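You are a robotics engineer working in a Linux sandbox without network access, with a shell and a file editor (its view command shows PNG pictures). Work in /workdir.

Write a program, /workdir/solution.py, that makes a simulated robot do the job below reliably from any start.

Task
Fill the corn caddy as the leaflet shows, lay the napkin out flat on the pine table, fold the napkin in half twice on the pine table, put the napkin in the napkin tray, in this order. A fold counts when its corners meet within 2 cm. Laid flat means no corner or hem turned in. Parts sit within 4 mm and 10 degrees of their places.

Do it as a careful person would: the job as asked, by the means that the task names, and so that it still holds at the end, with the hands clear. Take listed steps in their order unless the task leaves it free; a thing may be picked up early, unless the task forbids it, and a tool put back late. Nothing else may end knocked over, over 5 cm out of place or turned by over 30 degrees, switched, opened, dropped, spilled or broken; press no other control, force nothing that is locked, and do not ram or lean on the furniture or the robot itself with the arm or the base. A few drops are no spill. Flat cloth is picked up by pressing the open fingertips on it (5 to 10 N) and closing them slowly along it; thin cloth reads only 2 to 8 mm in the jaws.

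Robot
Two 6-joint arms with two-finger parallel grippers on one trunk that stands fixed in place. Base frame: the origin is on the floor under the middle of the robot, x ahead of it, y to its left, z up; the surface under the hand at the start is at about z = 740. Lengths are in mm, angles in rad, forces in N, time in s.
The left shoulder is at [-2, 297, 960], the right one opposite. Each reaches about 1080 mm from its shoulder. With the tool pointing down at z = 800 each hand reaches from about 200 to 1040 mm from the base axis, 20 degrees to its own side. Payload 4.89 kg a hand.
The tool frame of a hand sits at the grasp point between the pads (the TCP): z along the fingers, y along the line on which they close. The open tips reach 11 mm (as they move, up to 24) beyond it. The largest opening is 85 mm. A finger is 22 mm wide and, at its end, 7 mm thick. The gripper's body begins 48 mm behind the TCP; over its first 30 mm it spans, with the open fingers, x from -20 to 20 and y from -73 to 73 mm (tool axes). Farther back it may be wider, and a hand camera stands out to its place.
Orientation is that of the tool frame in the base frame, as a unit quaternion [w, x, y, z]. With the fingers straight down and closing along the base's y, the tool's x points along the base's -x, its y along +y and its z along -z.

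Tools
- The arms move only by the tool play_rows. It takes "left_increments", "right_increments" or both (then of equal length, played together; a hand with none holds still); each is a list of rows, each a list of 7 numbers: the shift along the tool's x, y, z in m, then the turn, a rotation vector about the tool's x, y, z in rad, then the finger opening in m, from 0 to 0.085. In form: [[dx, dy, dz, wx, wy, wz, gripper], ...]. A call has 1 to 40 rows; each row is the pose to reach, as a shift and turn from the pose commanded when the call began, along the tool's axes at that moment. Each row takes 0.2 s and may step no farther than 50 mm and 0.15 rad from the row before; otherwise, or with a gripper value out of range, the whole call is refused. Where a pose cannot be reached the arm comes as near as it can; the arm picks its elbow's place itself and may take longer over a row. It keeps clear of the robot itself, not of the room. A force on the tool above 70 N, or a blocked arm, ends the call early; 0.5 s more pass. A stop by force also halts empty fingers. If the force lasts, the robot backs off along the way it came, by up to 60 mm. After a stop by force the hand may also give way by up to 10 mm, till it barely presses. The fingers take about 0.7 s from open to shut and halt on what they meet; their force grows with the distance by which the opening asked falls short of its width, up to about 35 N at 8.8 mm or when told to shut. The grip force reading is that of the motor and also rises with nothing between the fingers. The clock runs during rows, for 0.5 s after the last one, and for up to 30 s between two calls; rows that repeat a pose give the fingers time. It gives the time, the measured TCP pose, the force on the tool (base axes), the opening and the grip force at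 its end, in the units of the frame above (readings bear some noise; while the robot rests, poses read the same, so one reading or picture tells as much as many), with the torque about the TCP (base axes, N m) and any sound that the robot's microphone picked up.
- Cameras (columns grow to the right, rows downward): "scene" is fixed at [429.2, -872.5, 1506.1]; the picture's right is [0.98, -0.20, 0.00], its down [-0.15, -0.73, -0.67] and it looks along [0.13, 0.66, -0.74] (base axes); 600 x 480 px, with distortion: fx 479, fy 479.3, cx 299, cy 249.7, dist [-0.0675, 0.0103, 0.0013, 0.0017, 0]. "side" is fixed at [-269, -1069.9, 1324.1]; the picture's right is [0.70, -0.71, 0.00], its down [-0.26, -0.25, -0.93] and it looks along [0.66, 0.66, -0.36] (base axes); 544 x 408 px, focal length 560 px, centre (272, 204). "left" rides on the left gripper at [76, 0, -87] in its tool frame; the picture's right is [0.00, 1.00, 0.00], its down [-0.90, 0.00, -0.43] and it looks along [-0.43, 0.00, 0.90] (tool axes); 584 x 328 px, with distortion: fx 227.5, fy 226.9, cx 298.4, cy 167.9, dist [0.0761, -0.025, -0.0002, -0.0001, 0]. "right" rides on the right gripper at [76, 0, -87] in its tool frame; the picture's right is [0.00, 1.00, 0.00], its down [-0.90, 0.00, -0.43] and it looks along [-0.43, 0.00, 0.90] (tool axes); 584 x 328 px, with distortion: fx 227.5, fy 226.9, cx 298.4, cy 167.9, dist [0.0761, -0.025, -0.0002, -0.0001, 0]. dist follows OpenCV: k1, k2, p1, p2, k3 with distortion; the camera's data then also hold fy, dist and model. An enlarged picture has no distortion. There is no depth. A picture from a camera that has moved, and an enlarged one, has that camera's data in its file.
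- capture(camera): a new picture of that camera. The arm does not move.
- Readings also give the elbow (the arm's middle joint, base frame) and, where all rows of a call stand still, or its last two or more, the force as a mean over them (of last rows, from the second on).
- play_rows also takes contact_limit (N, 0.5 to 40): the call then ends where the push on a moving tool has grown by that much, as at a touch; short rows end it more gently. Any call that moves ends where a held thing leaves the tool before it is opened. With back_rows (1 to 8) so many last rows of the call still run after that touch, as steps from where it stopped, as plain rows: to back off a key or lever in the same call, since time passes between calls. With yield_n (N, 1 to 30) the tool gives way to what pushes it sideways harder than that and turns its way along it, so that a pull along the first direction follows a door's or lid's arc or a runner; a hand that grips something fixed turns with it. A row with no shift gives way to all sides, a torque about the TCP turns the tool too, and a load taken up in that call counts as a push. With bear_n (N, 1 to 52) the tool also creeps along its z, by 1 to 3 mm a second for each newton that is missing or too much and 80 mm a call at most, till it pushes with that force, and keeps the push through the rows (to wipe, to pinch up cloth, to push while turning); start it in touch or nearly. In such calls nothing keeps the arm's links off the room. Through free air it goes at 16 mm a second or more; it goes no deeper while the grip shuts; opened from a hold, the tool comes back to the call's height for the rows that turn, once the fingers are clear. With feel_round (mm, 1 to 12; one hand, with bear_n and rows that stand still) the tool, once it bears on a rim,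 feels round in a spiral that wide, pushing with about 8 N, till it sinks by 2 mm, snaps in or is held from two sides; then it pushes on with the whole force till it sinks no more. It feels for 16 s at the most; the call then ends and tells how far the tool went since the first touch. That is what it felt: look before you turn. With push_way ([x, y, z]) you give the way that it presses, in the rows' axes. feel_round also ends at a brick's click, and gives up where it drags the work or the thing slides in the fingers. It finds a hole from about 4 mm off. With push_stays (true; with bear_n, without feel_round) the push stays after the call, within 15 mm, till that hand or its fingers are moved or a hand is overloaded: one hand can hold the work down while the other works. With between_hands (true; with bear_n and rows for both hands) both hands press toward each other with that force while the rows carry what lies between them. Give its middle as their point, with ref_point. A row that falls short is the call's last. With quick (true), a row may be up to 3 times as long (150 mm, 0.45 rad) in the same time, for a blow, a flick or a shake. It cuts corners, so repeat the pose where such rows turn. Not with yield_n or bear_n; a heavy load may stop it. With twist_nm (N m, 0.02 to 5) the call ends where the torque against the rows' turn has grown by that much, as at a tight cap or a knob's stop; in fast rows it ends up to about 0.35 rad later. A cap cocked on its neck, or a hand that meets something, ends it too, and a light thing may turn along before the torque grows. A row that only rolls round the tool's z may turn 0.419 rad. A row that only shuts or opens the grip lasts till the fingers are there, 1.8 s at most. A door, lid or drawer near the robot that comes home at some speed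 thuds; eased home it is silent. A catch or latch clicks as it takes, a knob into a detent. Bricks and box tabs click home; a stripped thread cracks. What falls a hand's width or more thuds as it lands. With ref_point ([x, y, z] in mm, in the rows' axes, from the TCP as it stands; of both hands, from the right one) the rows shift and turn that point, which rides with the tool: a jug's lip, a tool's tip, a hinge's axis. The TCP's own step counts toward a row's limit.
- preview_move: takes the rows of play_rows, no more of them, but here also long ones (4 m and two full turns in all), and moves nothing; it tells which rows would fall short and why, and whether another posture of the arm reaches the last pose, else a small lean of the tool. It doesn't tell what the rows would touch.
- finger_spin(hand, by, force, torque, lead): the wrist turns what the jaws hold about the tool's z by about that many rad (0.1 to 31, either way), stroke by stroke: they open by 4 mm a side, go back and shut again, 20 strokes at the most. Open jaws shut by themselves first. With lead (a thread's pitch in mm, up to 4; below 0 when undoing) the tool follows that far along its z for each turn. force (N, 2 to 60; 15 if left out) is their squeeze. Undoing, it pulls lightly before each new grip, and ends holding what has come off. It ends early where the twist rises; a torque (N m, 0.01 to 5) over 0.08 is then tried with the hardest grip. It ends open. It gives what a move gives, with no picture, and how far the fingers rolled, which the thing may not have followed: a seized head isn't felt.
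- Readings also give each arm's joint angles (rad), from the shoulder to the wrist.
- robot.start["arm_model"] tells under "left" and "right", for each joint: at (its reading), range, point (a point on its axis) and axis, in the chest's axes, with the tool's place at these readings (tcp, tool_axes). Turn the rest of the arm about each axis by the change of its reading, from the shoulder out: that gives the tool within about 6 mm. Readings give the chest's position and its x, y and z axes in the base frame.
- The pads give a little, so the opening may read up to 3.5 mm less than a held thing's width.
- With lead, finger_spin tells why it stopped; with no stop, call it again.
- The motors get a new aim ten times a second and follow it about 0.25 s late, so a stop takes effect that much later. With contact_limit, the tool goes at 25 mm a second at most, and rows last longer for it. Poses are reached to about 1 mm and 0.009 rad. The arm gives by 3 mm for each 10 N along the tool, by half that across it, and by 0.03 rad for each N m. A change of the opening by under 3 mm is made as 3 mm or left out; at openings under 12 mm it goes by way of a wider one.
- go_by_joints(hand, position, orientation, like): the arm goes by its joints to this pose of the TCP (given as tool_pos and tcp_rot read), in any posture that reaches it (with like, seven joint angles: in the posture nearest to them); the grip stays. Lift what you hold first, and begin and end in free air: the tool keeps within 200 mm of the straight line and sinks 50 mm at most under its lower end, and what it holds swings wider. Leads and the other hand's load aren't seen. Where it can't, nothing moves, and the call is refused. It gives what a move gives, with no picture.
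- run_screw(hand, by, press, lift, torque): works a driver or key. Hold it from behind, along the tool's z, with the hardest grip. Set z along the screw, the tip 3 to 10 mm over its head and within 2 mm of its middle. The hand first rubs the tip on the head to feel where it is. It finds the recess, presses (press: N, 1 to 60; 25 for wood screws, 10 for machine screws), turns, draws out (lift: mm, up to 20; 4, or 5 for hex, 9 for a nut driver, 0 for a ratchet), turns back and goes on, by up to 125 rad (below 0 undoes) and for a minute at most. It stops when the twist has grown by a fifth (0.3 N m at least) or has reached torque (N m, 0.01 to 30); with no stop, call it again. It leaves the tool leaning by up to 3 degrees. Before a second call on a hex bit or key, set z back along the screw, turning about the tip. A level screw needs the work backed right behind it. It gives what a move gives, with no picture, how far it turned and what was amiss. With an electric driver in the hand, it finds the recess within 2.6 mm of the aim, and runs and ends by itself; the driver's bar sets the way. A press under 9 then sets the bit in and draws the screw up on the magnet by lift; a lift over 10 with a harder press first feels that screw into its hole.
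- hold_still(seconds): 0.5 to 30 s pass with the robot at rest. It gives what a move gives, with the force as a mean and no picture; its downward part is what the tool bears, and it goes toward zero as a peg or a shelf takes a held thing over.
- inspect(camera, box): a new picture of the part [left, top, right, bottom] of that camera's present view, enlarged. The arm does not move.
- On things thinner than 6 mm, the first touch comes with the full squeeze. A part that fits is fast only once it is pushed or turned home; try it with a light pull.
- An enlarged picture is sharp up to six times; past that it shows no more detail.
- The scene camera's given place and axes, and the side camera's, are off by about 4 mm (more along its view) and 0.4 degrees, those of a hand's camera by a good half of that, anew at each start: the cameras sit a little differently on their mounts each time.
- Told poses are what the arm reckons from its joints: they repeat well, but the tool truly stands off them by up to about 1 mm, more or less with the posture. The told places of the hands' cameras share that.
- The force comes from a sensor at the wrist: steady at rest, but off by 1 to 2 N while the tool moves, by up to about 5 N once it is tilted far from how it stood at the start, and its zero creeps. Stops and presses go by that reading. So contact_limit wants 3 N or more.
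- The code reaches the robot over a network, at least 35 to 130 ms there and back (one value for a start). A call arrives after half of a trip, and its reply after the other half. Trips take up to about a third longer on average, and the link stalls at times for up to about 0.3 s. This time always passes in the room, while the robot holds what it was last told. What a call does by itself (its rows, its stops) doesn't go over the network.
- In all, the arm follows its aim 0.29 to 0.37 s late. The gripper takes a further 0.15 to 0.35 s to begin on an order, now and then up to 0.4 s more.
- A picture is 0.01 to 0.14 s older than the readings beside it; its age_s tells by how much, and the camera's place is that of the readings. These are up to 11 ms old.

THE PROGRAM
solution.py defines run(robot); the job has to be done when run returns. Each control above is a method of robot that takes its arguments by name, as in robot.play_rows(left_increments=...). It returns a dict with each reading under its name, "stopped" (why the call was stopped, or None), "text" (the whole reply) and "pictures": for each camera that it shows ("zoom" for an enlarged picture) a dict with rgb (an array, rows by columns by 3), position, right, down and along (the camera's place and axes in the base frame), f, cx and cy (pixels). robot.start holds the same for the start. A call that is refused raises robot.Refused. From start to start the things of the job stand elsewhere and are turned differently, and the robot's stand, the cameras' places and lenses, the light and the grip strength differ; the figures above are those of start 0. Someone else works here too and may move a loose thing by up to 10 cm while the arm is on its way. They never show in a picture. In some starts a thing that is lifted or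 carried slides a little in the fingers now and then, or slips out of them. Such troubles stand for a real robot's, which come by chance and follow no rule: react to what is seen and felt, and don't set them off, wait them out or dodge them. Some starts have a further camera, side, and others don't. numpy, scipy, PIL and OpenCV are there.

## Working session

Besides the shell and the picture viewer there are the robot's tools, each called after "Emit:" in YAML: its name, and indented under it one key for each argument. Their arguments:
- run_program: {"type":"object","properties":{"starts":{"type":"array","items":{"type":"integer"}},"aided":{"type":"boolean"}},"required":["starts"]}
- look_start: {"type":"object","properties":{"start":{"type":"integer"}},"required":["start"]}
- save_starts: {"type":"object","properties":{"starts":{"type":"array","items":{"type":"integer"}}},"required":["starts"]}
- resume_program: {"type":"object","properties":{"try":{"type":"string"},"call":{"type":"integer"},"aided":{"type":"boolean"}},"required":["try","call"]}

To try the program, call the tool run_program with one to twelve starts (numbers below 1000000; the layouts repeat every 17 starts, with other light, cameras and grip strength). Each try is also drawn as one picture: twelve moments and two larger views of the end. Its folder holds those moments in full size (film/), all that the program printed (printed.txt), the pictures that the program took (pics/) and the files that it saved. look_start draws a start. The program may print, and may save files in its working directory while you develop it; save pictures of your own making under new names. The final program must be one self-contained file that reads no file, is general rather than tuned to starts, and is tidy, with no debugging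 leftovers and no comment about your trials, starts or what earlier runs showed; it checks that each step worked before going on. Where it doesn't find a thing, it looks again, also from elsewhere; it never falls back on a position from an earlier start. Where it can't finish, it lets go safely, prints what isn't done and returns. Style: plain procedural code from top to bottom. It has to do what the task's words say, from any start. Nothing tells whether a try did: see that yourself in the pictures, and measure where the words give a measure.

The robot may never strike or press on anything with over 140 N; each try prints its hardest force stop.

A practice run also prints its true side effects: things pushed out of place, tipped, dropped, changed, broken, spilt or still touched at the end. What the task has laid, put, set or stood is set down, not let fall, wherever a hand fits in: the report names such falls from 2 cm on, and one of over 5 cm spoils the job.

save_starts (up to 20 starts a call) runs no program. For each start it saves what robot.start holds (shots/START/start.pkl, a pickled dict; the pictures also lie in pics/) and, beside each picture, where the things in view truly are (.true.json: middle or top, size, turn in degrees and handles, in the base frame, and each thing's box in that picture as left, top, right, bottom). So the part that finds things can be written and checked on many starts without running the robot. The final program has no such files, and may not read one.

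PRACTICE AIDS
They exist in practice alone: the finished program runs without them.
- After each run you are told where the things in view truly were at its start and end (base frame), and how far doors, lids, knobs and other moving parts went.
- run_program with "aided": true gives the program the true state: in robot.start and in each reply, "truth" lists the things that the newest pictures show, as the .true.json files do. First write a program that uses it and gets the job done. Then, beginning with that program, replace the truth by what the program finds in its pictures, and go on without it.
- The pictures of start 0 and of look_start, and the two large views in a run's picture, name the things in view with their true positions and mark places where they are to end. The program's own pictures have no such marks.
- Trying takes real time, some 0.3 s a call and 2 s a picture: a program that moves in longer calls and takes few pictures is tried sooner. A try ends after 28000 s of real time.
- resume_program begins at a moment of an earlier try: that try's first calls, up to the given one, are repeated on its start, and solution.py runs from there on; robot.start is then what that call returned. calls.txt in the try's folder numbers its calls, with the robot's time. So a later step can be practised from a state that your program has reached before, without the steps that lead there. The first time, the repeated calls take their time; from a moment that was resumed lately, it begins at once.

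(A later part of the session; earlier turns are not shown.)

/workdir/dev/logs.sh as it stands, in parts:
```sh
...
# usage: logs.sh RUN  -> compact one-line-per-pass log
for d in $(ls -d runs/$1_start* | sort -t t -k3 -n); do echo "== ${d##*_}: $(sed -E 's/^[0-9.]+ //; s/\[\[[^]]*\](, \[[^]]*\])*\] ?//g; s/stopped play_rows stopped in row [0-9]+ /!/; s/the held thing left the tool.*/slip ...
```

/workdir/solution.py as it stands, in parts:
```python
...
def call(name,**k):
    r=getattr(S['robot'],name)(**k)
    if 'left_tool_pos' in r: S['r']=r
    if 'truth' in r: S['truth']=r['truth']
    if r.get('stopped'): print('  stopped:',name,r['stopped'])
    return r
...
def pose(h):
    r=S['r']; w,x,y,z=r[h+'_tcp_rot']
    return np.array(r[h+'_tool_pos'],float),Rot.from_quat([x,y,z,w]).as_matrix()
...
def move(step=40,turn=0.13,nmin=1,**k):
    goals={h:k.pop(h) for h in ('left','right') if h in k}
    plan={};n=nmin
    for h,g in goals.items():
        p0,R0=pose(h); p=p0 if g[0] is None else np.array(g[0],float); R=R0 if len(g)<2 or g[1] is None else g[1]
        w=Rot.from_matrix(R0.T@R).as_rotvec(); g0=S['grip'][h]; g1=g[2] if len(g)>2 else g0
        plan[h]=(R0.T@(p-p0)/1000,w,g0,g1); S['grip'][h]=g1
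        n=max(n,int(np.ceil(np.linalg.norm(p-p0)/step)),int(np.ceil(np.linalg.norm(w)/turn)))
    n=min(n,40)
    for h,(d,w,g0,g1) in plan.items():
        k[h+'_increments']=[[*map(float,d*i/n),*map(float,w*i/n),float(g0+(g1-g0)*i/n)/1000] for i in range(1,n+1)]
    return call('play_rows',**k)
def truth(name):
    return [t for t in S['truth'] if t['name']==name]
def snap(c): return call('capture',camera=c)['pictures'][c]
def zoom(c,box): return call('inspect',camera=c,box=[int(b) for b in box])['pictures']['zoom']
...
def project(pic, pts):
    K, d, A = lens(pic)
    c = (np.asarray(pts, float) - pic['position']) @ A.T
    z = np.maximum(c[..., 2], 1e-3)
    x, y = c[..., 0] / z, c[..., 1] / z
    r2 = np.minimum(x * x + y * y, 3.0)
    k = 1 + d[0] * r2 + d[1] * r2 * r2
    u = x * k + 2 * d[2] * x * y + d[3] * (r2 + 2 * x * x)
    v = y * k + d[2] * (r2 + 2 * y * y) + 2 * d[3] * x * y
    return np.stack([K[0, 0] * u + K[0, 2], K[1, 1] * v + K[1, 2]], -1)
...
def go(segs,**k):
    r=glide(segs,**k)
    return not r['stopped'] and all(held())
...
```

```bash
cd /workdir; mkdir -p src; cat > src/10_base.py <<'E'
"""Fills the corn caddy, then spreads the napkin, folds it twice and lays it in its tray.

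Lengths are in mm and angles in degrees, in the base frame.
"""
import re
import time  #dev

import cv2
import numpy as np
from scipy import ndimage, optimize
from scipy.spatial.transform import Rotation

TABLE = 740.0                       # height of the table top
TIP = 24.0                          # shut fingertips reach this far beyond the TCP
HANDS = ('left', 'right')
ARM_AXIS = {'left': np.array([60.0, 420.0]), 'right': np.array([60.0, -420.0])}
UP = np.array([0.0, 0.0, 1.0])

state = {}                          # the robot, its newest readings and what has been found


# ---------------------------------------------------------------- geometry

def unit(v):
    return np.asarray(v, float) / (np.linalg.norm(v) + 1e-12)


def dist(a, b):
    return np.linalg.norm(np.subtract(a, b), axis=-1)


def heading(v):
    return np.degrees(np.arctan2(v[1], v[0]))


def towards(angle):
    return np.array([np.cos(np.radians(angle)), np.sin(np.radians(angle))])


def left_of(u):
    return np.stack([-u[..., 1], u[..., 0]], -1)


def wrap(angle, period=360):
    return (angle + period / 2) % period - period / 2


def at_height(p, z):
    return np.array([p[0], p[1], z], float)


def turned(axis, angle):
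    return Rotation.from_rotvec(unit(axis) * np.radians(angle)).as_matrix()


def down(yaw, tilt=0):
    """The tool pointing down with its camera on the side opposite `yaw`; `tilt` swings the fingers towards `yaw`."""
    return turned(UP, yaw) @ np.diag([-1.0, 1.0, -1.0]) @ turned([0, 1, 0], -tilt)


# ---------------------------------------------------------------- moving

def act(name, **args):
    reply = getattr(state['robot'], name)(**args)
    if 'left_tool_pos' in reply:
        state['now'] = reply
    if 'truth' in reply: state['truth'] = reply['truth']  #dev
    if reply.get('stopped'): log('stopped', name, reply['stopped'][:90])  #dev
    return reply


def pose(hand):
    w, x, y, z = state['now'][hand + '_tcp_rot']
    return np.array(state['now'][hand + '_tool_pos'], float), Rotation.from_quat([x, y, z, w]).as_matrix()


def width(hand):
    return state['now'][hand + '_width']


def track_of(legs, step, turn):
    """Cuts legs into rows. A leg maps a hand to (place, axes, opening), None for unchanged; 'rows' is its least length."""
    hands = [h for h in HANDS if any(h in leg for leg in legs)]
    last = {h: (*pose(h), state['opening'][h]) for h in hands}
    track = []
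    for leg in legs:
        goal, spin, rows = {}, {}, leg.get('rows', 1)
        for h in hands:
            asked = (*leg.get(h, ()), None, None, None)
            goal[h] = [old if new is None else np.array(new, float) for old, new in zip(last[h], asked)]
            spin[h] = Rotation.from_matrix(last[h][1].T @ goal[h][1]).as_rotvec()
            rows = max(rows, int(np.ceil(max(dist(goal[h][0], last[h][0]) / step, np.linalg.norm(spin[h]) / turn))))
        for f in np.arange(1, rows + 1) / rows:
            track.append({h: (last[h][0] + (goal[h][0] - last[h][0]) * f,
                              last[h][1] @ Rotation.from_rotvec(spin[h] * f).as_matrix(),
                              last[h][2] + (goal[h][2] - last[h][2]) * f) for h in hands})
        last = goal
    return track


def increments(track):
    rows = {}
    for h in track[0]:
        p, R = pose(h)
        rows[h + '_increments'] = [[*(R.T @ (row[h][0] - p) / 1000).tolist(),
                                    *Rotation.from_matrix(R.T @ row[h][1]).as_rotvec().tolist(),
                                    float(np.clip(row[h][2], 0, 85)) / 1000] for row in track]
    return rows


def glide(legs, step=45, turn=0.135, carrying=False, **options):
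    """Plays the legs and tells whether they ran to their end. Only a hand that is carrying stops for a lost hold."""
    track = track_of(legs, step, turn)
    while track:
        far = any(dist(track[0][h][0], pose(h)[0]) > 1.08 * step or
                  Rotation.from_matrix(pose(h)[1].T @ track[0][h][1]).magnitude() > 1.08 * turn for h in track[0])
        if far:
            track = track_of([track[0]], step, turn) + track[1:]
        part = track[:40]
        stopped = act('play_rows', **increments(part), **options)['stopped']
        row = re.search(r'row (\d+)', stopped or '')
        done = min(int(row.group(1)), len(part)) if row else len(part)
        for h, (_, _, opening) in part[done - 1].items():
            state['opening'][h] = float(opening)
        if stopped and (carrying or 'left the tool' not in stopped):
            return False
        track = track[done - bool(stopped and done > 1):]
    return True


def hurry(legs, **options):
    return glide(legs, step=100, turn=0.3, quick=True, **options)


# ---------------------------------------------------------------- pictures

def capture(camera):
    return act('capture', camera=camera)['pictures'][camera]


def enlarge(camera, box):
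    return act('inspect', camera=camera, box=[int(round(b)) for b in box])['pictures']['zoom']


def lens(pic):
    K = np.array([[pic['f'], 0, pic['cx']], [0, pic.get('fy', pic['f']), pic['cy']], [0, 0, 1.0]])
    return K, np.array(pic.get('dist', [0.0] * 5), float), np.array([pic['right'], pic['down'], pic['along']], float)


def project(pic, points):
    K, d, axes = lens(pic)
    c = (np.asarray(points, float) - pic['position']) @ axes.T
    z = np.maximum(c[..., 2], 1e-3)
    x, y = c[..., 0] / z, c[..., 1] / z
    r2 = np.minimum(x * x + y * y, 3.0)
    k = 1 + d[0] * r2 + d[1] * r2 * r2
    u = x * k + 2 * d[2] * x * y + d[3] * (r2 + 2 * x * x)
    v = y * k + d[2] * (r2 + 2 * y * y) + 2 * d[3] * x * y
    return np.stack([K[0, 0] * u + K[0, 2], K[1, 1] * v + K[1, 2]], -1)


def rays(pic, pixels):
    K, d, axes = lens(pic)
    n = cv2.undistortPoints(np.asarray(pixels, float).reshape(-1, 1, 2), K, d).reshape(-1, 2)
    v = np.c_[n, np.ones(len(n))] @ axes
    return v / np.linalg.norm(v, axis=1, keepdims=True)


def on_plane(pic, pixels, z):
    v = rays(pic, pixels)
    return pic['position'] + v * ((z - pic['position'][2]) / v[:, 2])[:, None]


def top_map(pic, centre, half=300, z=TABLE + 2):
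    """The picture redrawn from straight above at 1 mm a pixel, where it has data, and the place of its first pixel."""
    g = np.arange(-half, half, dtype=float)
    X, Y = np.meshgrid(centre[0] + g, centre[1] + g)
    px = project(pic, np.dstack([X, Y, np.full_like(X, z)])).astype(np.float32)
    h, w = pic['rgb'].shape[:2]
    seen = (px[..., 0] > 0) & (px[..., 0] < w - 1) & (px[..., 1] > 0) & (px[..., 1] < h - 1)
    return cv2.remap(pic['rgb'], px[..., 0], px[..., 1], cv2.INTER_LINEAR), seen, np.array(centre[:2], float) - half


def disc(r):
    return cv2.getStructuringElement(cv2.MORPH_ELLIPSE, (2 * r + 1, 2 * r + 1))


def smooth(img, sigma):
    return cv2.GaussianBlur(np.float32(img), (0, 0), sigma)


def grow(mask, r):
    return cv2.distanceTransform(np.uint8(~(mask > 0)), cv2.DIST_L2, 5) <= r


def local_mean(img, where, sigma):
    if not where.any():
        return np.zeros_like(img)
    return (smooth(img * where, sigma) + 1e-3 * img[where].mean()) / (smooth(where, sigma) + 1e-3)


def sample(img, points):
    p = np.round(points).astype(int)
    return img[np.clip(p[..., 1], 0, img.shape[0] - 1), np.clip(p[..., 0], 0, img.shape[1] - 1)]
E
cat > src/50_cloth.py <<'E'


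# ---------------------------------------------------------------- seeing the napkin

SIDE = 350.0                        # the napkin's side
CHECK = SIDE / 24                   # one square of its pattern


def cloth_map(rgb, seen):
    """Finds the red and white napkin in a top map: its mask, red squares, outline and the run of its weave."""
    L = np.log(smooth(rgb, 1.2) + 4)
    bg, rg = L[..., 2] - L[..., 1], L[..., 0] - L[..., 1]
    lit = seen & (L[..., 0] > np.percentile(L[..., 0][seen], 70) - 0.6)
    wood = lit & (bg < np.percentile(bg[lit], 45))
    tint = bg + 1.3 * rg
    tint -= np.median(tint[wood])
    red = seen & (tint > 0.6) & (cv2.morphologyEx(tint, cv2.MORPH_TOPHAT, np.ones((25, 25))) > 0.5)
    peaks = red & (tint == cv2.dilate(tint, disc(7)))
    labels = cv2.connectedComponents(np.uint8(grow(red, 17)))[1]
    votes = np.bincount(labels[peaks], minlength=2)
    if votes.max() < 8:
        return None
    red &= labels == votes.argmax()
    level = np.median(tint[peaks & red])
    bright = L[..., 0] > local_mean(L[..., 0], red, 15) - 0.5
    sure = seen & grow(red, 24) & bright & (tint > 0.24 * level)
    sure = cv2.morphologyEx(np.uint8(sure), cv2.MORPH_OPEN, disc(2)) > 0
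    inner = ndimage.binary_fill_holes(~grow(~grow(sure, 10), 11))
    bare = seen & ~grow(sure, 14) & (np.abs(tint) < 0.2) & bright
    hi, lo = local_mean(bg, sure & ~red, 14), local_mean(bg, bare, 14)
    pale = seen & grow(sure, 17) & bright & (bg > (hi + lo) / 2) & (bg > lo + 0.06)
    mask = ndimage.binary_fill_holes(pale | inner | (sure & (tint > 0.4 * level)))
    n, labels, stats, _ = cv2.connectedComponentsWithStats(cv2.morphologyEx(np.uint8(mask), cv2.MORPH_OPEN, disc(3)))
    if n < 2:
        return None
    mask = np.uint8(labels == 1 + stats[1:, 4].argmax())
    inside = ~grow(mask == 0, 2)
    shade = np.exp(-rg)
    gy, gx = np.gradient(smooth((shade - local_mean(shade, inside, 15)) * inside, 3.5))
    saddle = (np.gradient(gx, axis=1) - np.gradient(gy, axis=0) + 2j * np.gradient(gx, axis=0)) * ~grow(mask == 0, 7)
    return {'mask': mask, 'red': (tint > 0.62 * level) & (mask > 0), 'outline': outline_of(mask),
            'weave': saddle * saddle / (np.abs(saddle) + 1e-9), 'share': mask.sum() / SIDE ** 2,
            'middle': np.array(ndimage.center_of_mass(mask))[::-1], 'cut': (grow(mask, 3) & ~seen).any()}


def outline_of(mask):
    """The outline at even steps of 2 mm, with the inside on its left."""
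    P = max(cv2.findContours(mask, cv2.RETR_EXTERNAL, cv2.CHAIN_APPROX_NONE)[0], key=len)[:, 0].astype(float)
    if cv2.contourArea(P.astype(np.float32), True) < 0:
        P = P[::-1]
    P = ndimage.gaussian_filter1d(np.vstack([P, P[:1]]), 1.0, axis=0, mode='wrap')
    along = np.r_[0, np.cumsum(dist(P[1:], P[:-1]))]
    at = np.arange(0, along[-1], 2.0)
    return np.c_[np.interp(at, along, P[:, 0]), np.interp(at, along, P[:, 1])]


def hems(cloth):
    """Straight stretches of the outline that run with the weave, best first: (score, one end, other end, fit)."""
    P = cloth['outline']
    along = np.roll(P, -6, 0) - np.roll(P, 6, 0)
    along /= np.linalg.norm(along, axis=1, keepdims=True) + 1e-9
    band = P[:, None] + np.arange(8, 24, 3)[None, :, None] * left_of(along)[:, None]
    weave = ndimage.gaussian_filter1d(sample(cloth['weave'], band).sum(1), 6, mode='wrap')
    skew = np.degrees(np.abs(np.angle(weave * np.exp(-4j * np.arctan2(along[:, 1], along[:, 0]))))) / 4
    good = np.clip((17 - skew) / 8, -1, 1)
    ends = {int(dist(P, v).argmin()) for v in cv2.approxPolyDP(P.astype(np.float32)[:, None], 3, True)[:, 0]}
    found = []
    for i in ends:
        for j in ends:
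            length, run = dist(P[i], P[j]), np.arange(i, j + (j < i) * len(P) + 1) % len(P)
            if length < 120 or 2 * len(run) > min(1.13 * length, SIDE + 25):
                continue
            if (along[run[6:-6]] @ unit(P[j] - P[i])).min() > 0.72:
                fit = good[run[5:-5]].mean()
                found.append((2 * len(run) * fit, P[i], P[j], fit))
    return sorted(found, key=lambda hem: -hem[0])


def tips(cloth):
    """The pointed places of the outline and how pointed they are."""
    round_ = disc(35).astype(np.float32)
    sharp = 1 - sample(cv2.filter2D(np.float32(cloth['mask']), -1, round_ / round_.sum()), cloth['outline'])
    peak = (sharp == ndimage.maximum_filter1d(sharp, 27, mode='wrap')) & (sharp > 0.55)
    return cloth['outline'][peak], sharp[peak]


def red_grid(cloth):
    """The red squares that hang together as one grid: their columns and rows, and their middles."""
    core = cv2.erode(np.uint8(cloth['red']), np.ones((3, 3)))
    _, _, stats, middles = cv2.connectedComponentsWithStats(core, connectivity=4)
    middles = middles[1:][(stats[1:, 4] > 12) & (stats[1:, 4] < 400)]
    if len(middles) < 9:
        return np.zeros((1, 2), int), np.zeros((1, 2))
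    u = towards(np.degrees(np.angle(cloth['weave'].sum())) / 4) * 2 * CHECK
    first = int(dist(middles, middles.mean(0)).argmin())
    found, used, todo = {(0, 0): middles[first]}, {first}, [((0, 0), np.array([u, left_of(u)]))]
    for key, steps in todo:
        for axis, sign in ((0, 1), (0, -1), (1, 1), (1, -1)):
            beside = (key[0] + sign * (axis == 0), key[1] + sign * (axis == 1))
            off = dist(middles, found[key] + sign * steps[axis])
            k = int(off.argmin())
            if beside not in found and k not in used and off[k] <= 9:
                new = steps.copy()
                new[axis] = (steps[axis] + sign * (middles[k] - found[key])) / 2
                found[beside] = middles[k]
                used.add(k)
                todo.append((beside, new))
    keys = np.array(list(found))
    return keys - keys.min(0), np.array(list(found.values()))


def on_cloth(known, seen, wanted):
    """Where the cloth's own points `wanted` lie, going by the nearby points `known` that are `seen`."""
    places = []
    for point in np.reshape(wanted, (-1, 2)):
        r = dist(known, point)
        weight = np.exp((r.min() - r) / 22)[:, None]
        places.append(np.linalg.lstsq(np.c_[np.ones(len(r)), known - point] * weight, seen * weight, rcond=None)[0][0])
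    return np.array(places)


def flat_sheet(cloth):
    """For a napkin that shows all its squares: its rim side by side, how much is missing there, and its midlines."""
    keys, seen = red_grid(cloth)
    if len(keys) < 130 or (keys.max(0) != 11).any():
        return None
    depth = sample(cv2.distanceTransform(cloth['mask'], cv2.DIST_L2, 5), seen)
    first = [0.5 if np.median(depth[keys[:, k] == 0]) < np.median(depth[keys[:, k] == 11]) else 1.5 for k in (0, 1)]
    known = (2 * keys + first) * CHECK
    whole = ((known > CHECK) & (known < SIDE - CHECK)).all(1)
    s = np.linspace(0, SIDE, 25)
    edge = np.vstack([np.c_[s, 0 * s], np.c_[0 * s + SIDE, s], np.c_[s[::-1], 0 * s + SIDE], np.c_[0 * s, s[::-1]]])
    rim = on_cloth(known[whole], seen[whole], edge).reshape(4, -1, 2)
    half, near, far = SIDE / 2, 15, SIDE - 15
    midlines = on_cloth(known[whole], seen[whole], [(near, half), (far, half), (half, near), (half, far)])
    return {'rim': rim, 'missing': sample(cv2.distanceTransform(1 - cloth['mask'], cv2.DIST_L2, 5), rim),
            'midlines': midlines.reshape(2, 2, 2)}


def box_of(cloth):
    """The corners of the four straight sides that fit the outline."""
    P = cloth['outline']
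    box = cv2.boxPoints(cv2.minAreaRect(P.astype(np.float32))).astype(float)
    normals, offsets = [], []
    for a, b in zip(box, np.roll(box, -1, 0)):
        along, off = (P - a) @ unit(b - a), np.abs((P - a) @ left_of(unit(b - a)))
        side = P[(along > 15) & (along < dist(a, b) - 15) & (off < 35)]
        line = cv2.fitLine(np.float32(side if len(side) > 8 else [a, b]), cv2.DIST_HUBER, 0, 0.01, 0.01).ravel()
        normals.append(left_of(line[:2]))
        offsets.append(left_of(line[:2]) @ line[2:])
    return np.array([np.linalg.lstsq(np.array([normals[k - 1], normals[k]]), [offsets[k - 1], offsets[k]], rcond=None)[0]
                     for k in range(4)])
E
cat > src/60_napkin.py <<'E'


# ---------------------------------------------------------------- handling the napkin

ON_TABLE = TABLE + TIP + 5          # TCP height with the fingertips just above the cloth


def abreast(middle, facing, span, z, opening=None, rows=1, tilt=0):
    """A leg with both hands on a line through `middle` that lies across `facing`; they close along `facing`."""
    across = towards(facing + 90)
    lean = turned([*across, 0], -tilt)
    leg = {'rows': rows}
    for hand, side in zip(HANDS, (1, -1)):
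        place = at_height(middle + side * across * span / 2, z) + TIP * (lean @ UP - UP)
        leg[hand] = (place, lean @ down(facing - side * 90), opening)
    return leg


def line_of(left, right):
    return (left + right) / 2, wrap(heading(left - right) - 90), dist(left, right)


def hands_line():
    return line_of(pose('left')[0][:2], pose('right')[0][:2])


def hands_for(p, q):
    """The two points as (left, right) for two hands at once, or None where the arms have no room for that."""
    options = []
    for left, right in ((p, q), (q, p)):
        facing = line_of(left, right)[1]
        reach = max(dist(left, ARM_AXIS['left']), dist(right, ARM_AXIS['right']))
        wrists = left + 100 * unit((60, 290) - left), right + 100 * unit((60, -290) - right)
        room = min(dist(a, b) for a in (left, wrists[0]) for b in (right, wrists[1]))
        if -93 <= facing <= 112 and reach < 885 and room > 128:
            options.append((abs(facing) + reach / 10, left, right))
    return min(options, key=lambda option: option[0])[1:] if options else None


def holding(hand):
    return 0.6 < width(hand) < 20


def look_at_napkin(at=None):
    """Maps the napkin from above with the right hand's camera."""
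    at = state['lane'] if at is None else at
    hurry([{'left': (at_height(state['lane'] + (-30, 300), 1000), down(-70), 85),
            'right': (at_height(at + (0, -52), 1153), down(90), 85)}, {'right': ()}])
    rgb, seen, origin = top_map(enlarge('right', [105, 0, 490, 216]), at)
    cloth = cloth_map(rgb, seen)
    if cloth:
        cloth['origin'] = origin
    dev_view(rgb, seen, origin, cloth)  #dev
    return cloth


def press_shut(hands, force):
    """Presses the open fingertips on the cloth and draws them slowly together."""
    opening = max(state['opening'][h] for h in hands)
    legs = [{h: () for h in hands}]
    for k, gap in enumerate([*np.linspace(opening, 13, int((opening - 13) / 3.3) + 1)[1:], 0]):
        legs.append({h: (pose(h)[0] + pose(h)[1][:, 0] * 0.4 * (-1) ** k, None, gap) for h in hands})
    if not glide(legs + [{h: () for h in hands}] * 2, bear_n=force):
        glide([{h: (pose(h)[0] + UP, None, 0) for h in hands}])


def pinch(left, right, opening, force, shifts=None):
    """Pinches the cloth up at two points; a hand that gets nothing tries again, wider and shifted."""
    middle, facing, span = line_of(left, right)
    hurry([abreast(middle, facing, max(span, 240), 900, opening), abreast(middle, facing, span, 830),
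           abreast(middle, facing, span, ON_TABLE, rows=2)])
    aims = dict(zip(HANDS, (left, right)))
    if any(dist(pose(h)[0], at_height(aims[h], ON_TABLE)) > 7 for h in HANDS):
        log('SHORT', info())  #dev
        return False
    press_shut(HANDS, force)
    log('pinch', opening, force, info())  #dev
    for k in (1, 2, 3):
        empty = [h for h in HANDS if width(h) < 1.1]
        if not empty or shifts is None:
            break
        again = {h: aims[h] + k * shifts[HANDS.index(h)] for h in empty}
        glide([{h: (at_height(p, ON_TABLE + 12),) for h, p in again.items()},
               {**{h: (None, None, opening + 6 * k) for h in empty}, 'rows': 3},
               {**{h: (at_height(p, ON_TABLE),) for h, p in again.items()}, 'rows': 2}])
        press_shut(empty, force + 4)
        log('retry', info())  #dev
    return all(holding(h) for h in HANDS)


def carry(legs, **options):
    return glide(legs, carrying=True, **options) and all(holding(h) for h in HANDS)


def open_and_rise(opening):
    glide([{**{h: (None, None, opening) for h in HANDS}, 'rows': 3}, {h: () for h in HANDS},
           {**{h: (pose(h)[0] + 95 * UP,) for h in HANDS}, 'rows': 2}])


def give_up_hold():
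    """Lays whatever the hands still hold of the napkin down in the lane, and lets go."""
    log('LOST', info())  #dev
    holders = [h for h in HANDS if holding(h)]
    if len(holders) == 1 and pose(holders[0])[0][2] > 850:
        hand, lane = holders[0], state['lane']
        side = 1 if hand == 'left' else -1
        other = HANDS[hand == 'left']
        hurry([{other: (at_height(lane + (-30, -side * 330), 1080), down(side * 70), 85),
                hand: (at_height(lane + (-130, 0), 1200), down(-side * 90))}])
        glide([{hand: (at_height(lane + (200, 0), 790),)}, {hand: (at_height(lane + (210, 0), ON_TABLE),)}])
    elif holders:
        glide([{h: (at_height(pose(h)[0], ON_TABLE + 2),) for h in holders}])
    open_and_rise(50)


def footing(cloth, point, along, opening):
    """The place near `point` where both open fingertips stand on the cloth."""
    near = point + np.dstack(np.meshgrid(np.arange(-50, 51, 1.5), np.arange(-50, 51, 1.5))).reshape(-1, 2)
    half = opening / 2
    feet = np.array([a * along + b * left_of(along) for a in (-8, 0, 8) for b in (-half - 5, -half, 0, half, half + 5)])
    cover = sample(cloth['mask'], near[:, None] + feet).mean(1)
    return near[np.argmax(cover * 120 - dist(near, point))] + cloth['origin']


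def choose_hem(cloth, last_way):
    """The two ends of the best hem: (hands' points, opening, whether it is a whole side)."""
    best = None
    for score, a, b, fit in hems(cloth) if cloth['share'] > 0.33 else []:
        along = unit(b - a)
        inward = left_of(along)
        score *= (0.6 if inward[0] * last_way > 0.7 else 1) * (0.93 if abs(along[1]) < 0.6 else 1)
        if score > (best[0] if best else 120):
            opening = state['hem_opening'] if dist(a, b) > 270 else 44
            inset = (opening / 2 + 9) * inward
            points = hands_for(footing(cloth, a + 13 * along + inset, along, opening),
                               footing(cloth, b - 13 * along + inset, along, opening))
            if points:
                best = score, points, opening, dist(a, b) > 315 and fit > 0.9
    return best and best[1:]


def choose_tips(cloth):
    """Two pointed places of a heap that have all the rest on one side."""
    points, sharp = tips(cloth)
    best = None
    for i in range(len(points)):
        for j in range(i):
            along = unit(points[i] - points[j])
            inward = left_of(along) * np.sign((cloth['middle'] - points[i]) @ left_of(along))
            score = sharp[i] + sharp[j] + ((cloth['outline'] - points[i]) @ inward).min() / 200 + 0.05 * np.random.rand()
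            if dist(points[i], points[j]) > 140 and (best is None or score > best[0]):
                pair = hands_for(footing(cloth, points[i], along, 48), footing(cloth, points[j], along, 48))
                if pair:
                    best = score, pair, 48, False
    return best and best[1:]


def spread(cloth, points, opening, whole_side):
    """Lifts the napkin by two points and drapes it along the lane. Gives the way it was drawn along x, or 0."""
    along = unit(points[0] - points[1])
    inward = left_of(along) * np.sign((cloth['middle'] + cloth['origin'] - points[0]) @ left_of(along))
    force = state['hem_force'] if cloth['share'] > 0.6 else 10
    if not pinch(*points, opening, force, (3 * inward - 4 * along, 3 * inward + 4 * along)):
        give_up_hold()
        return 0
    middle, facing, span = hands_line()
    way = 1 if inward @ towards(facing) > 0 else -1
    lane = state['lane']
    if whole_side:
        top, start, end = 1125, lane + (-5 + 185 * way, 0), lane + (-5 - 185 * way, 0)
    else:
        top, start, end = 1190, lane + (-45 + 155 * way, 0), lane + (-20 - 190 * way, 0)
    rise = middle + 90 * inward
    rise[0] = np.clip(rise[0], lane[0] - 200, lane[0] + 140)
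    held = carry([abreast(middle + 20 * inward, facing, span - 5, 830, rows=2), abreast(rise, 0.7 * facing, span - 6, 1060),
                  abreast(start, 0, max(span - 7, 150), top)], step=70, turn=0.22, quick=True)
    if held and not whole_side:
        glide([abreast(start, 0, SIDE - 5, top)], contact_limit=3)
        span = hands_line()[2] - 6
        log('stretch', info())  #dev
    if not (held and carry([abreast(start, 0, span - 4, min(top, 1150) - 15, rows=2),
                            abreast(end + (35 * way, 0), 0, span - 4, 795), abreast(end, 0, span - 3, ON_TABLE, rows=2)])):
        give_up_hold()
        return 0
    open_and_rise(opening + 10)
    return -way


def unroll(cloth, way):
    """Drags the napkin by its trailing corners against `way`, so that the hem that was held rolls out."""
    box = box_of(cloth) + cloth['origin']
    points = hands_for(*[p + 42 * unit(box.mean(0) - p) for p in box[np.argsort(way * box[:, 0])[:2]]])
    if not points:
        return
    middle, facing, span = line_of(*points)
    hurry([abreast(middle, facing, span, 900, 0), abreast(middle, facing, span, 830), abreast(middle, facing, span, ON_TABLE, rows=2)])
    glide([{h: () for h in HANDS}, abreast(middle - (75 * way, 0), facing, span + 14, ON_TABLE, rows=6)], bear_n=5)
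    hurry([{h: (pose(h)[0] + 90 * UP,) for h in HANDS}])


def fold_over(facing, ahead, end):
    """With the fold line in the fingers: lifts the napkin clear and draws it down along `ahead`, the hands to `end`."""
    middle, was, span = hands_line()
    hang = ON_TABLE + SIDE / 2 - 24
    start = end - 245 * ahead
    if not carry([abreast(middle, was, span - 6, 800, rows=2), abreast(middle, was, span - 7, 860),
                  abreast((middle + start) / 2, (was + facing) / 2, span - 7, hang + 35, rows=2),
                  abreast(start, facing, span - 6, hang + 25, rows=3), abreast(start, facing, span - 6, hang + 20, rows=2)]):
        give_up_hold()
        return
    log('hang', info())  #dev
    if not carry([abreast(start + 55 * ahead, facing, span - 5, hang - 20, rows=2),
                  abreast(end - 70 * ahead, facing, span - 4, 790), abreast(end - 12 * ahead, facing, span - 3, 778, rows=2),
                  abreast(end, facing, span - 2, ON_TABLE + 1)]):
        give_up_hold()
        return
    log('laid', info())  #dev
    open_and_rise(28)


def first_fold(cloth, sheet):
    """Folds the flat napkin over the midline that runs away from the robot."""
    points = hands_for(*max(sheet['midlines'], key=lambda line: abs(line[0, 0] - line[1, 0])) + cloth['origin'])
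    if not points:
        return False
    along = unit(points[0] - points[1])
    if pinch(*points, 42, 12, (-4 * along, 4 * along)):
        fold_over(90 * np.sign(hands_line()[1]), towards(-90), state['lane'] + (-15, -78))
    else:
        give_up_hold()
    return True


def second_fold(cloth, way):
    """Folds the halved napkin over its short midline; the firm press brings the lower layer into the fingers too."""
    box = box_of(cloth) + cloth['origin']
    k = int(dist(box[0], box[1]) < dist(box[1], box[2]))
    ends = (box[k] + box[k + 1]) / 2, (box[k + 2] + box[(k + 3) % 4]) / 2
    middle, along = np.mean(ends, 0), unit(ends[0] - ends[1])
    points = hands_for(middle + 71 * along, middle - 71 * along)
    if not points:
        return False
    if pinch(*points, *state['fold_pinch']) and width('left') > 2.6:
        fold_over(0, np.array([way, 0.0]), state['lane'] + (-20 + 100 * way, 0))
    else:
        give_up_hold()
    return True


def into_tray(cloth, way):
    """Takes the folded napkin by its last fold and draws it over the tray's rim, which keeps its free edges straight."""
    box = box_of(cloth) + cloth['origin']
    a, b = box[np.argsort(-way * box[:, 0])[:2]]
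    along = unit(a - b)
    inward = left_of(along) * np.sign(-way * left_of(along)[0])
    opening, inset, force = state['tray_pinch']
    middle = (a + b) / 2 + inset * inward
    points = hands_for(middle + 70 * along, middle - 70 * along)
    if not points:
        return False
    if not (pinch(*points, opening, force) and width('left') > 3.4):
        give_up_hold()
        return False
    middle, was, span = hands_line()
    centre, facing = state['tray']
    ahead = way * towards(facing)
    lean = -way * 35

    def over_tray(along, z, tilt=0, rows=1, slack=6):
        return abreast(centre + along * ahead, facing, span - slack, z, None, rows, tilt)
    held = carry([abreast(middle + 10 * inward, was, span - 6, 815, rows=2), abreast(middle + 70 * inward, was, span - 7, 965),
                  over_tray(-135, 965, lean), over_tray(-135, 912, lean, 3)])
    log('hang', info())  #dev
    held = held and carry([over_tray(-90, 902, lean * 0.9, 2), over_tray(-40, 872, lean * 0.6, 2), over_tray(-5, 820, lean * 0.2, 2),
                           over_tray(40, 786, 0, 2, 4), over_tray(57, ON_TABLE + 7, 0, 2, 2)])
    log('in', held, info())  #dev
    open_and_rise(44)
    return True
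E
cat > dev/devtools.py <<'E'


import json, os
STARTS={(600,0):0,(555,78):1,(560,-1):2,(560,20):3,(554,83):4,(547,122):5,(558,54):6,(553,91):7,(556,72):8,(640,119):9,(560,8):10,(560,4):11,(561,15):12,(560,-8):13,(643,106):14,(557,60):15,(620,-22):16}
def startno(robot):
    p=robot.start['left_tool_pos']
    return STARTS[min(STARTS,key=lambda k:np.hypot(k[0]-p[0],k[1]-p[1]))]
def log(*a):
    open('log.txt','a').write('%.1f '%state['now']['clock']+' '.join(map(str,a))+'\n')
def info():
    return str([np.round(pose(h)[0]).astype(int).tolist() for h in HANDS]).replace(' ','')+' '+str([width(h) for h in HANDS])
def truth(name):
    return [t for t in state.get('truth') or [] if t['name']==name]
def gaps():
    n=truth('napkin')
    if not n: return None
    k=np.array(n[0]['own_corners'])
    return [round(float(dist(k[i],k[j]))) for i,j in ((0,1),(2,3),(1,2),(3,0),(0,2),(1,3))]
def dev_view(rgb,seen,o,c):
    n=truth('napkin'); state['k']=state.get('k',0)+1
    np.savez_compressed('map%02d.npz'%state['k'],rgb=rgb,seen=seen,o=o,true=np.array(n[0]['own_corners']) if n else 0,open=n[0]['lies_open'] if n else 0)
    if not c: log('VIEW',state['k'],'none'); return
    fs=flat_sheet(c) if c['share']>.8 else None; b=box_of(c)
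    log('VIEW',state['k'],'share %.2f'%c['share'],'open',n and n[0]['lies_open'],'miss',fs and '/'.join(str(round(m.max())) for m in fs['missing']),'box',dist(b,np.roll(b,1,0)).round().astype(int).tolist(),'gaps',gaps(),'z',n and [int(p[2]-740) for p in n[0]['own_corners']],'real',round(time.time()-state['t0']))
def begin(robot):
    state.update(robot=robot,now=robot.start,truth=robot.start.get('truth'),t0=time.time())
    state['opening']={h:(lambda w:0 if w<15 else min(w,85))(robot.start[h+'_width']) for h in HANDS}
E
cat > dev/e10.py <<'E'
def run(robot):
    begin(robot); no=startno(robot)
    i=[0,2,3,6,7,8,10,11,12,13,14,16].index(no)
    state['hem_opening'],state['hem_force']=[(36,16),(44,10)][i%2]
    state['fold_pinch']=[(44,25),(48,18),(44,32)][(i//2)%3]
    state['tray_pinch']=[(50,18,25),(54,22,18)][i//6]
    log({k:state[k] for k in ('hem_opening','fold_pinch','tray_pinch')})
    T=truth('pine table')[0]['top']; E=T[0]-395; b=truth('seasoning board')[0]
    hurry([{'left':([E+230,T[1]+480,1100],down(-90),85),'right':([E+230,T[1]-180,1100],down(90),85)},{'right':()}])
    capture('right'); capture('left')
    tr=[t for t in truth('napkin tray') if 'top' in t][0]; state['tray']=np.array(tr['top'][:2]),wrap(tr['yaw'],90)
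    y1=(tr['top'][1]-110*(abs(np.cos(np.radians(tr['yaw'])))+abs(np.sin(np.radians(tr['yaw']))))-8)
    state['lane']=np.array([E+230,(b['centre'][1]+120+y1)/2])
    if i==0:
        r=act('preview_move',**increments([abreast_row for abreast_row in track_of([abreast(state['lane'],0,140,800),abreast(state['lane'],90,140,800),abreast(state['lane']+(500,0),0,140,800)],1000,10)]))
        log('PREVIEW',{k:v for k,v in r.items() if k!='truth'})
    lay=1 if tr['top'][0]<415 else -1
    way=0; pulled=True
    while True:
        c=look_at_napkin(); fs=c['share']>.8 and flat_sheet(c)
        if (fs and fs['missing'].max()<=13) or time.time()-state['t0']>1100: break
        if not pulled and c['share']>.86: log('pull'); unroll(c,way); pulled=True; continue
        way=spread(c,*(choose_hem(c,-way) or choose_tips(c))); pulled=not way
    if not (fs and fs['missing'].max()<=22): return
    log('FOLD1'); first_fold(c,fs); c=look_at_napkin()
    for k in range(2):
        if not 0.43<c['share']<0.56: break
        log('FOLD2'); second_fold(c,lay); c=look_at_napkin()
    for k in range(2):
        if not 0.2<c['share']<0.3 or max(gaps())>70: break
        log('TRAY')
        if into_tray(c,lay):
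            t=state['tray'][0]
            hurry([{'right':(at_height(state['lane']+(0,-200),1000),down(90),85),'left':([t[0],t[1]+52,1050],down(-90),85)},{'left':()}])
            rgb,seen,o=top_map(enlarge('left',[105,0,490,216]),t,z=748.); dev_view(rgb,seen,o,cloth_map(rgb,seen)); break
        c=look_at_napkin()
E
cat src/10_base.py src/50_cloth.py src/60_napkin.py dev/devtools.py dev/e10.py > solution.py; python3 -c "
import solution as s, numpy as np
d=np.load('runs/010_start11/map03.npz'); c=s.cloth_map(d['rgb'],d['seen']); c['origin']=d['o']; s.state['hem_opening']=44
print(c['share'], s.flat_sheet(c)['missing'].max(1), s.choose_hem(c,0), s.choose_tips(c))
print(s.abreast(np.array([400,0.]),0,140,900,None,1,30))
"; python3 -m pyflakes solution.py 2>&1 | head
```

```text
0.9209877551020408 [24.     30.1969  8.4     3.5969] ((array([344.43775854, 145.90026297]), array([ 342.62848458, -159.66489976])), 44, np.True_) ((array([620.19795717, 145.49590854]), array([ 593.95233792, -159.71307391])), 48, False)
{'rows': 1, 'left': (array([388.        ,  70.        , 896.78460969]), array([[-1.36053597e-12,  8.66025404e-01,  5.00000000e-01],
       [ 1.00000000e+00,  1.57102929e-12, -3.06161700e-17],
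       [-7.85541162e-13,  5.00000000e-01, -8.66025404e-01]]), None), 'right': (array([388.        , -70.        , 896.78460969]), array([[-1.36055238e-12, -8.66025404e-01,  5.00000000e-01],
       [-1.00000000e+00,  1.57101289e-12, -3.06161700e-17],
       [-7.85479929e-13, -5.00000000e-01, -8.66025404e-01]]), None)}
python3.13: No module named pyflakes
```

```bash
cd /workdir; python3 - <<'E'
s=open('src/60_napkin.py').read()
s=s.replace("top, start, end = 1125, lane + (-5 + 185 * way, 0), lane + (-5 - 185 * way, 0)","top, start, end = 1125, lane + (185 * way, 0), lane + (2 - 197 * way, 0)")
s=s.replace("""    hurry([abreast(middle, facing, span, 900, 0),""","""    pull = np.clip(-75 * way, state['lane'][0] - 218 - box[:, 0].min(), None)
    hurry([abreast(middle, facing, span, 900, 0),""").replace("abreast(middle - (75 * way, 0), facing","abreast(middle + (pull, 0), facing")
open('src/60_napkin.py','w').write(s)
E
cat src/10_base.py src/50_cloth.py src/60_napkin.py dev/devtools.py dev/e10.py > solution.py
```

```text
(no output)
```

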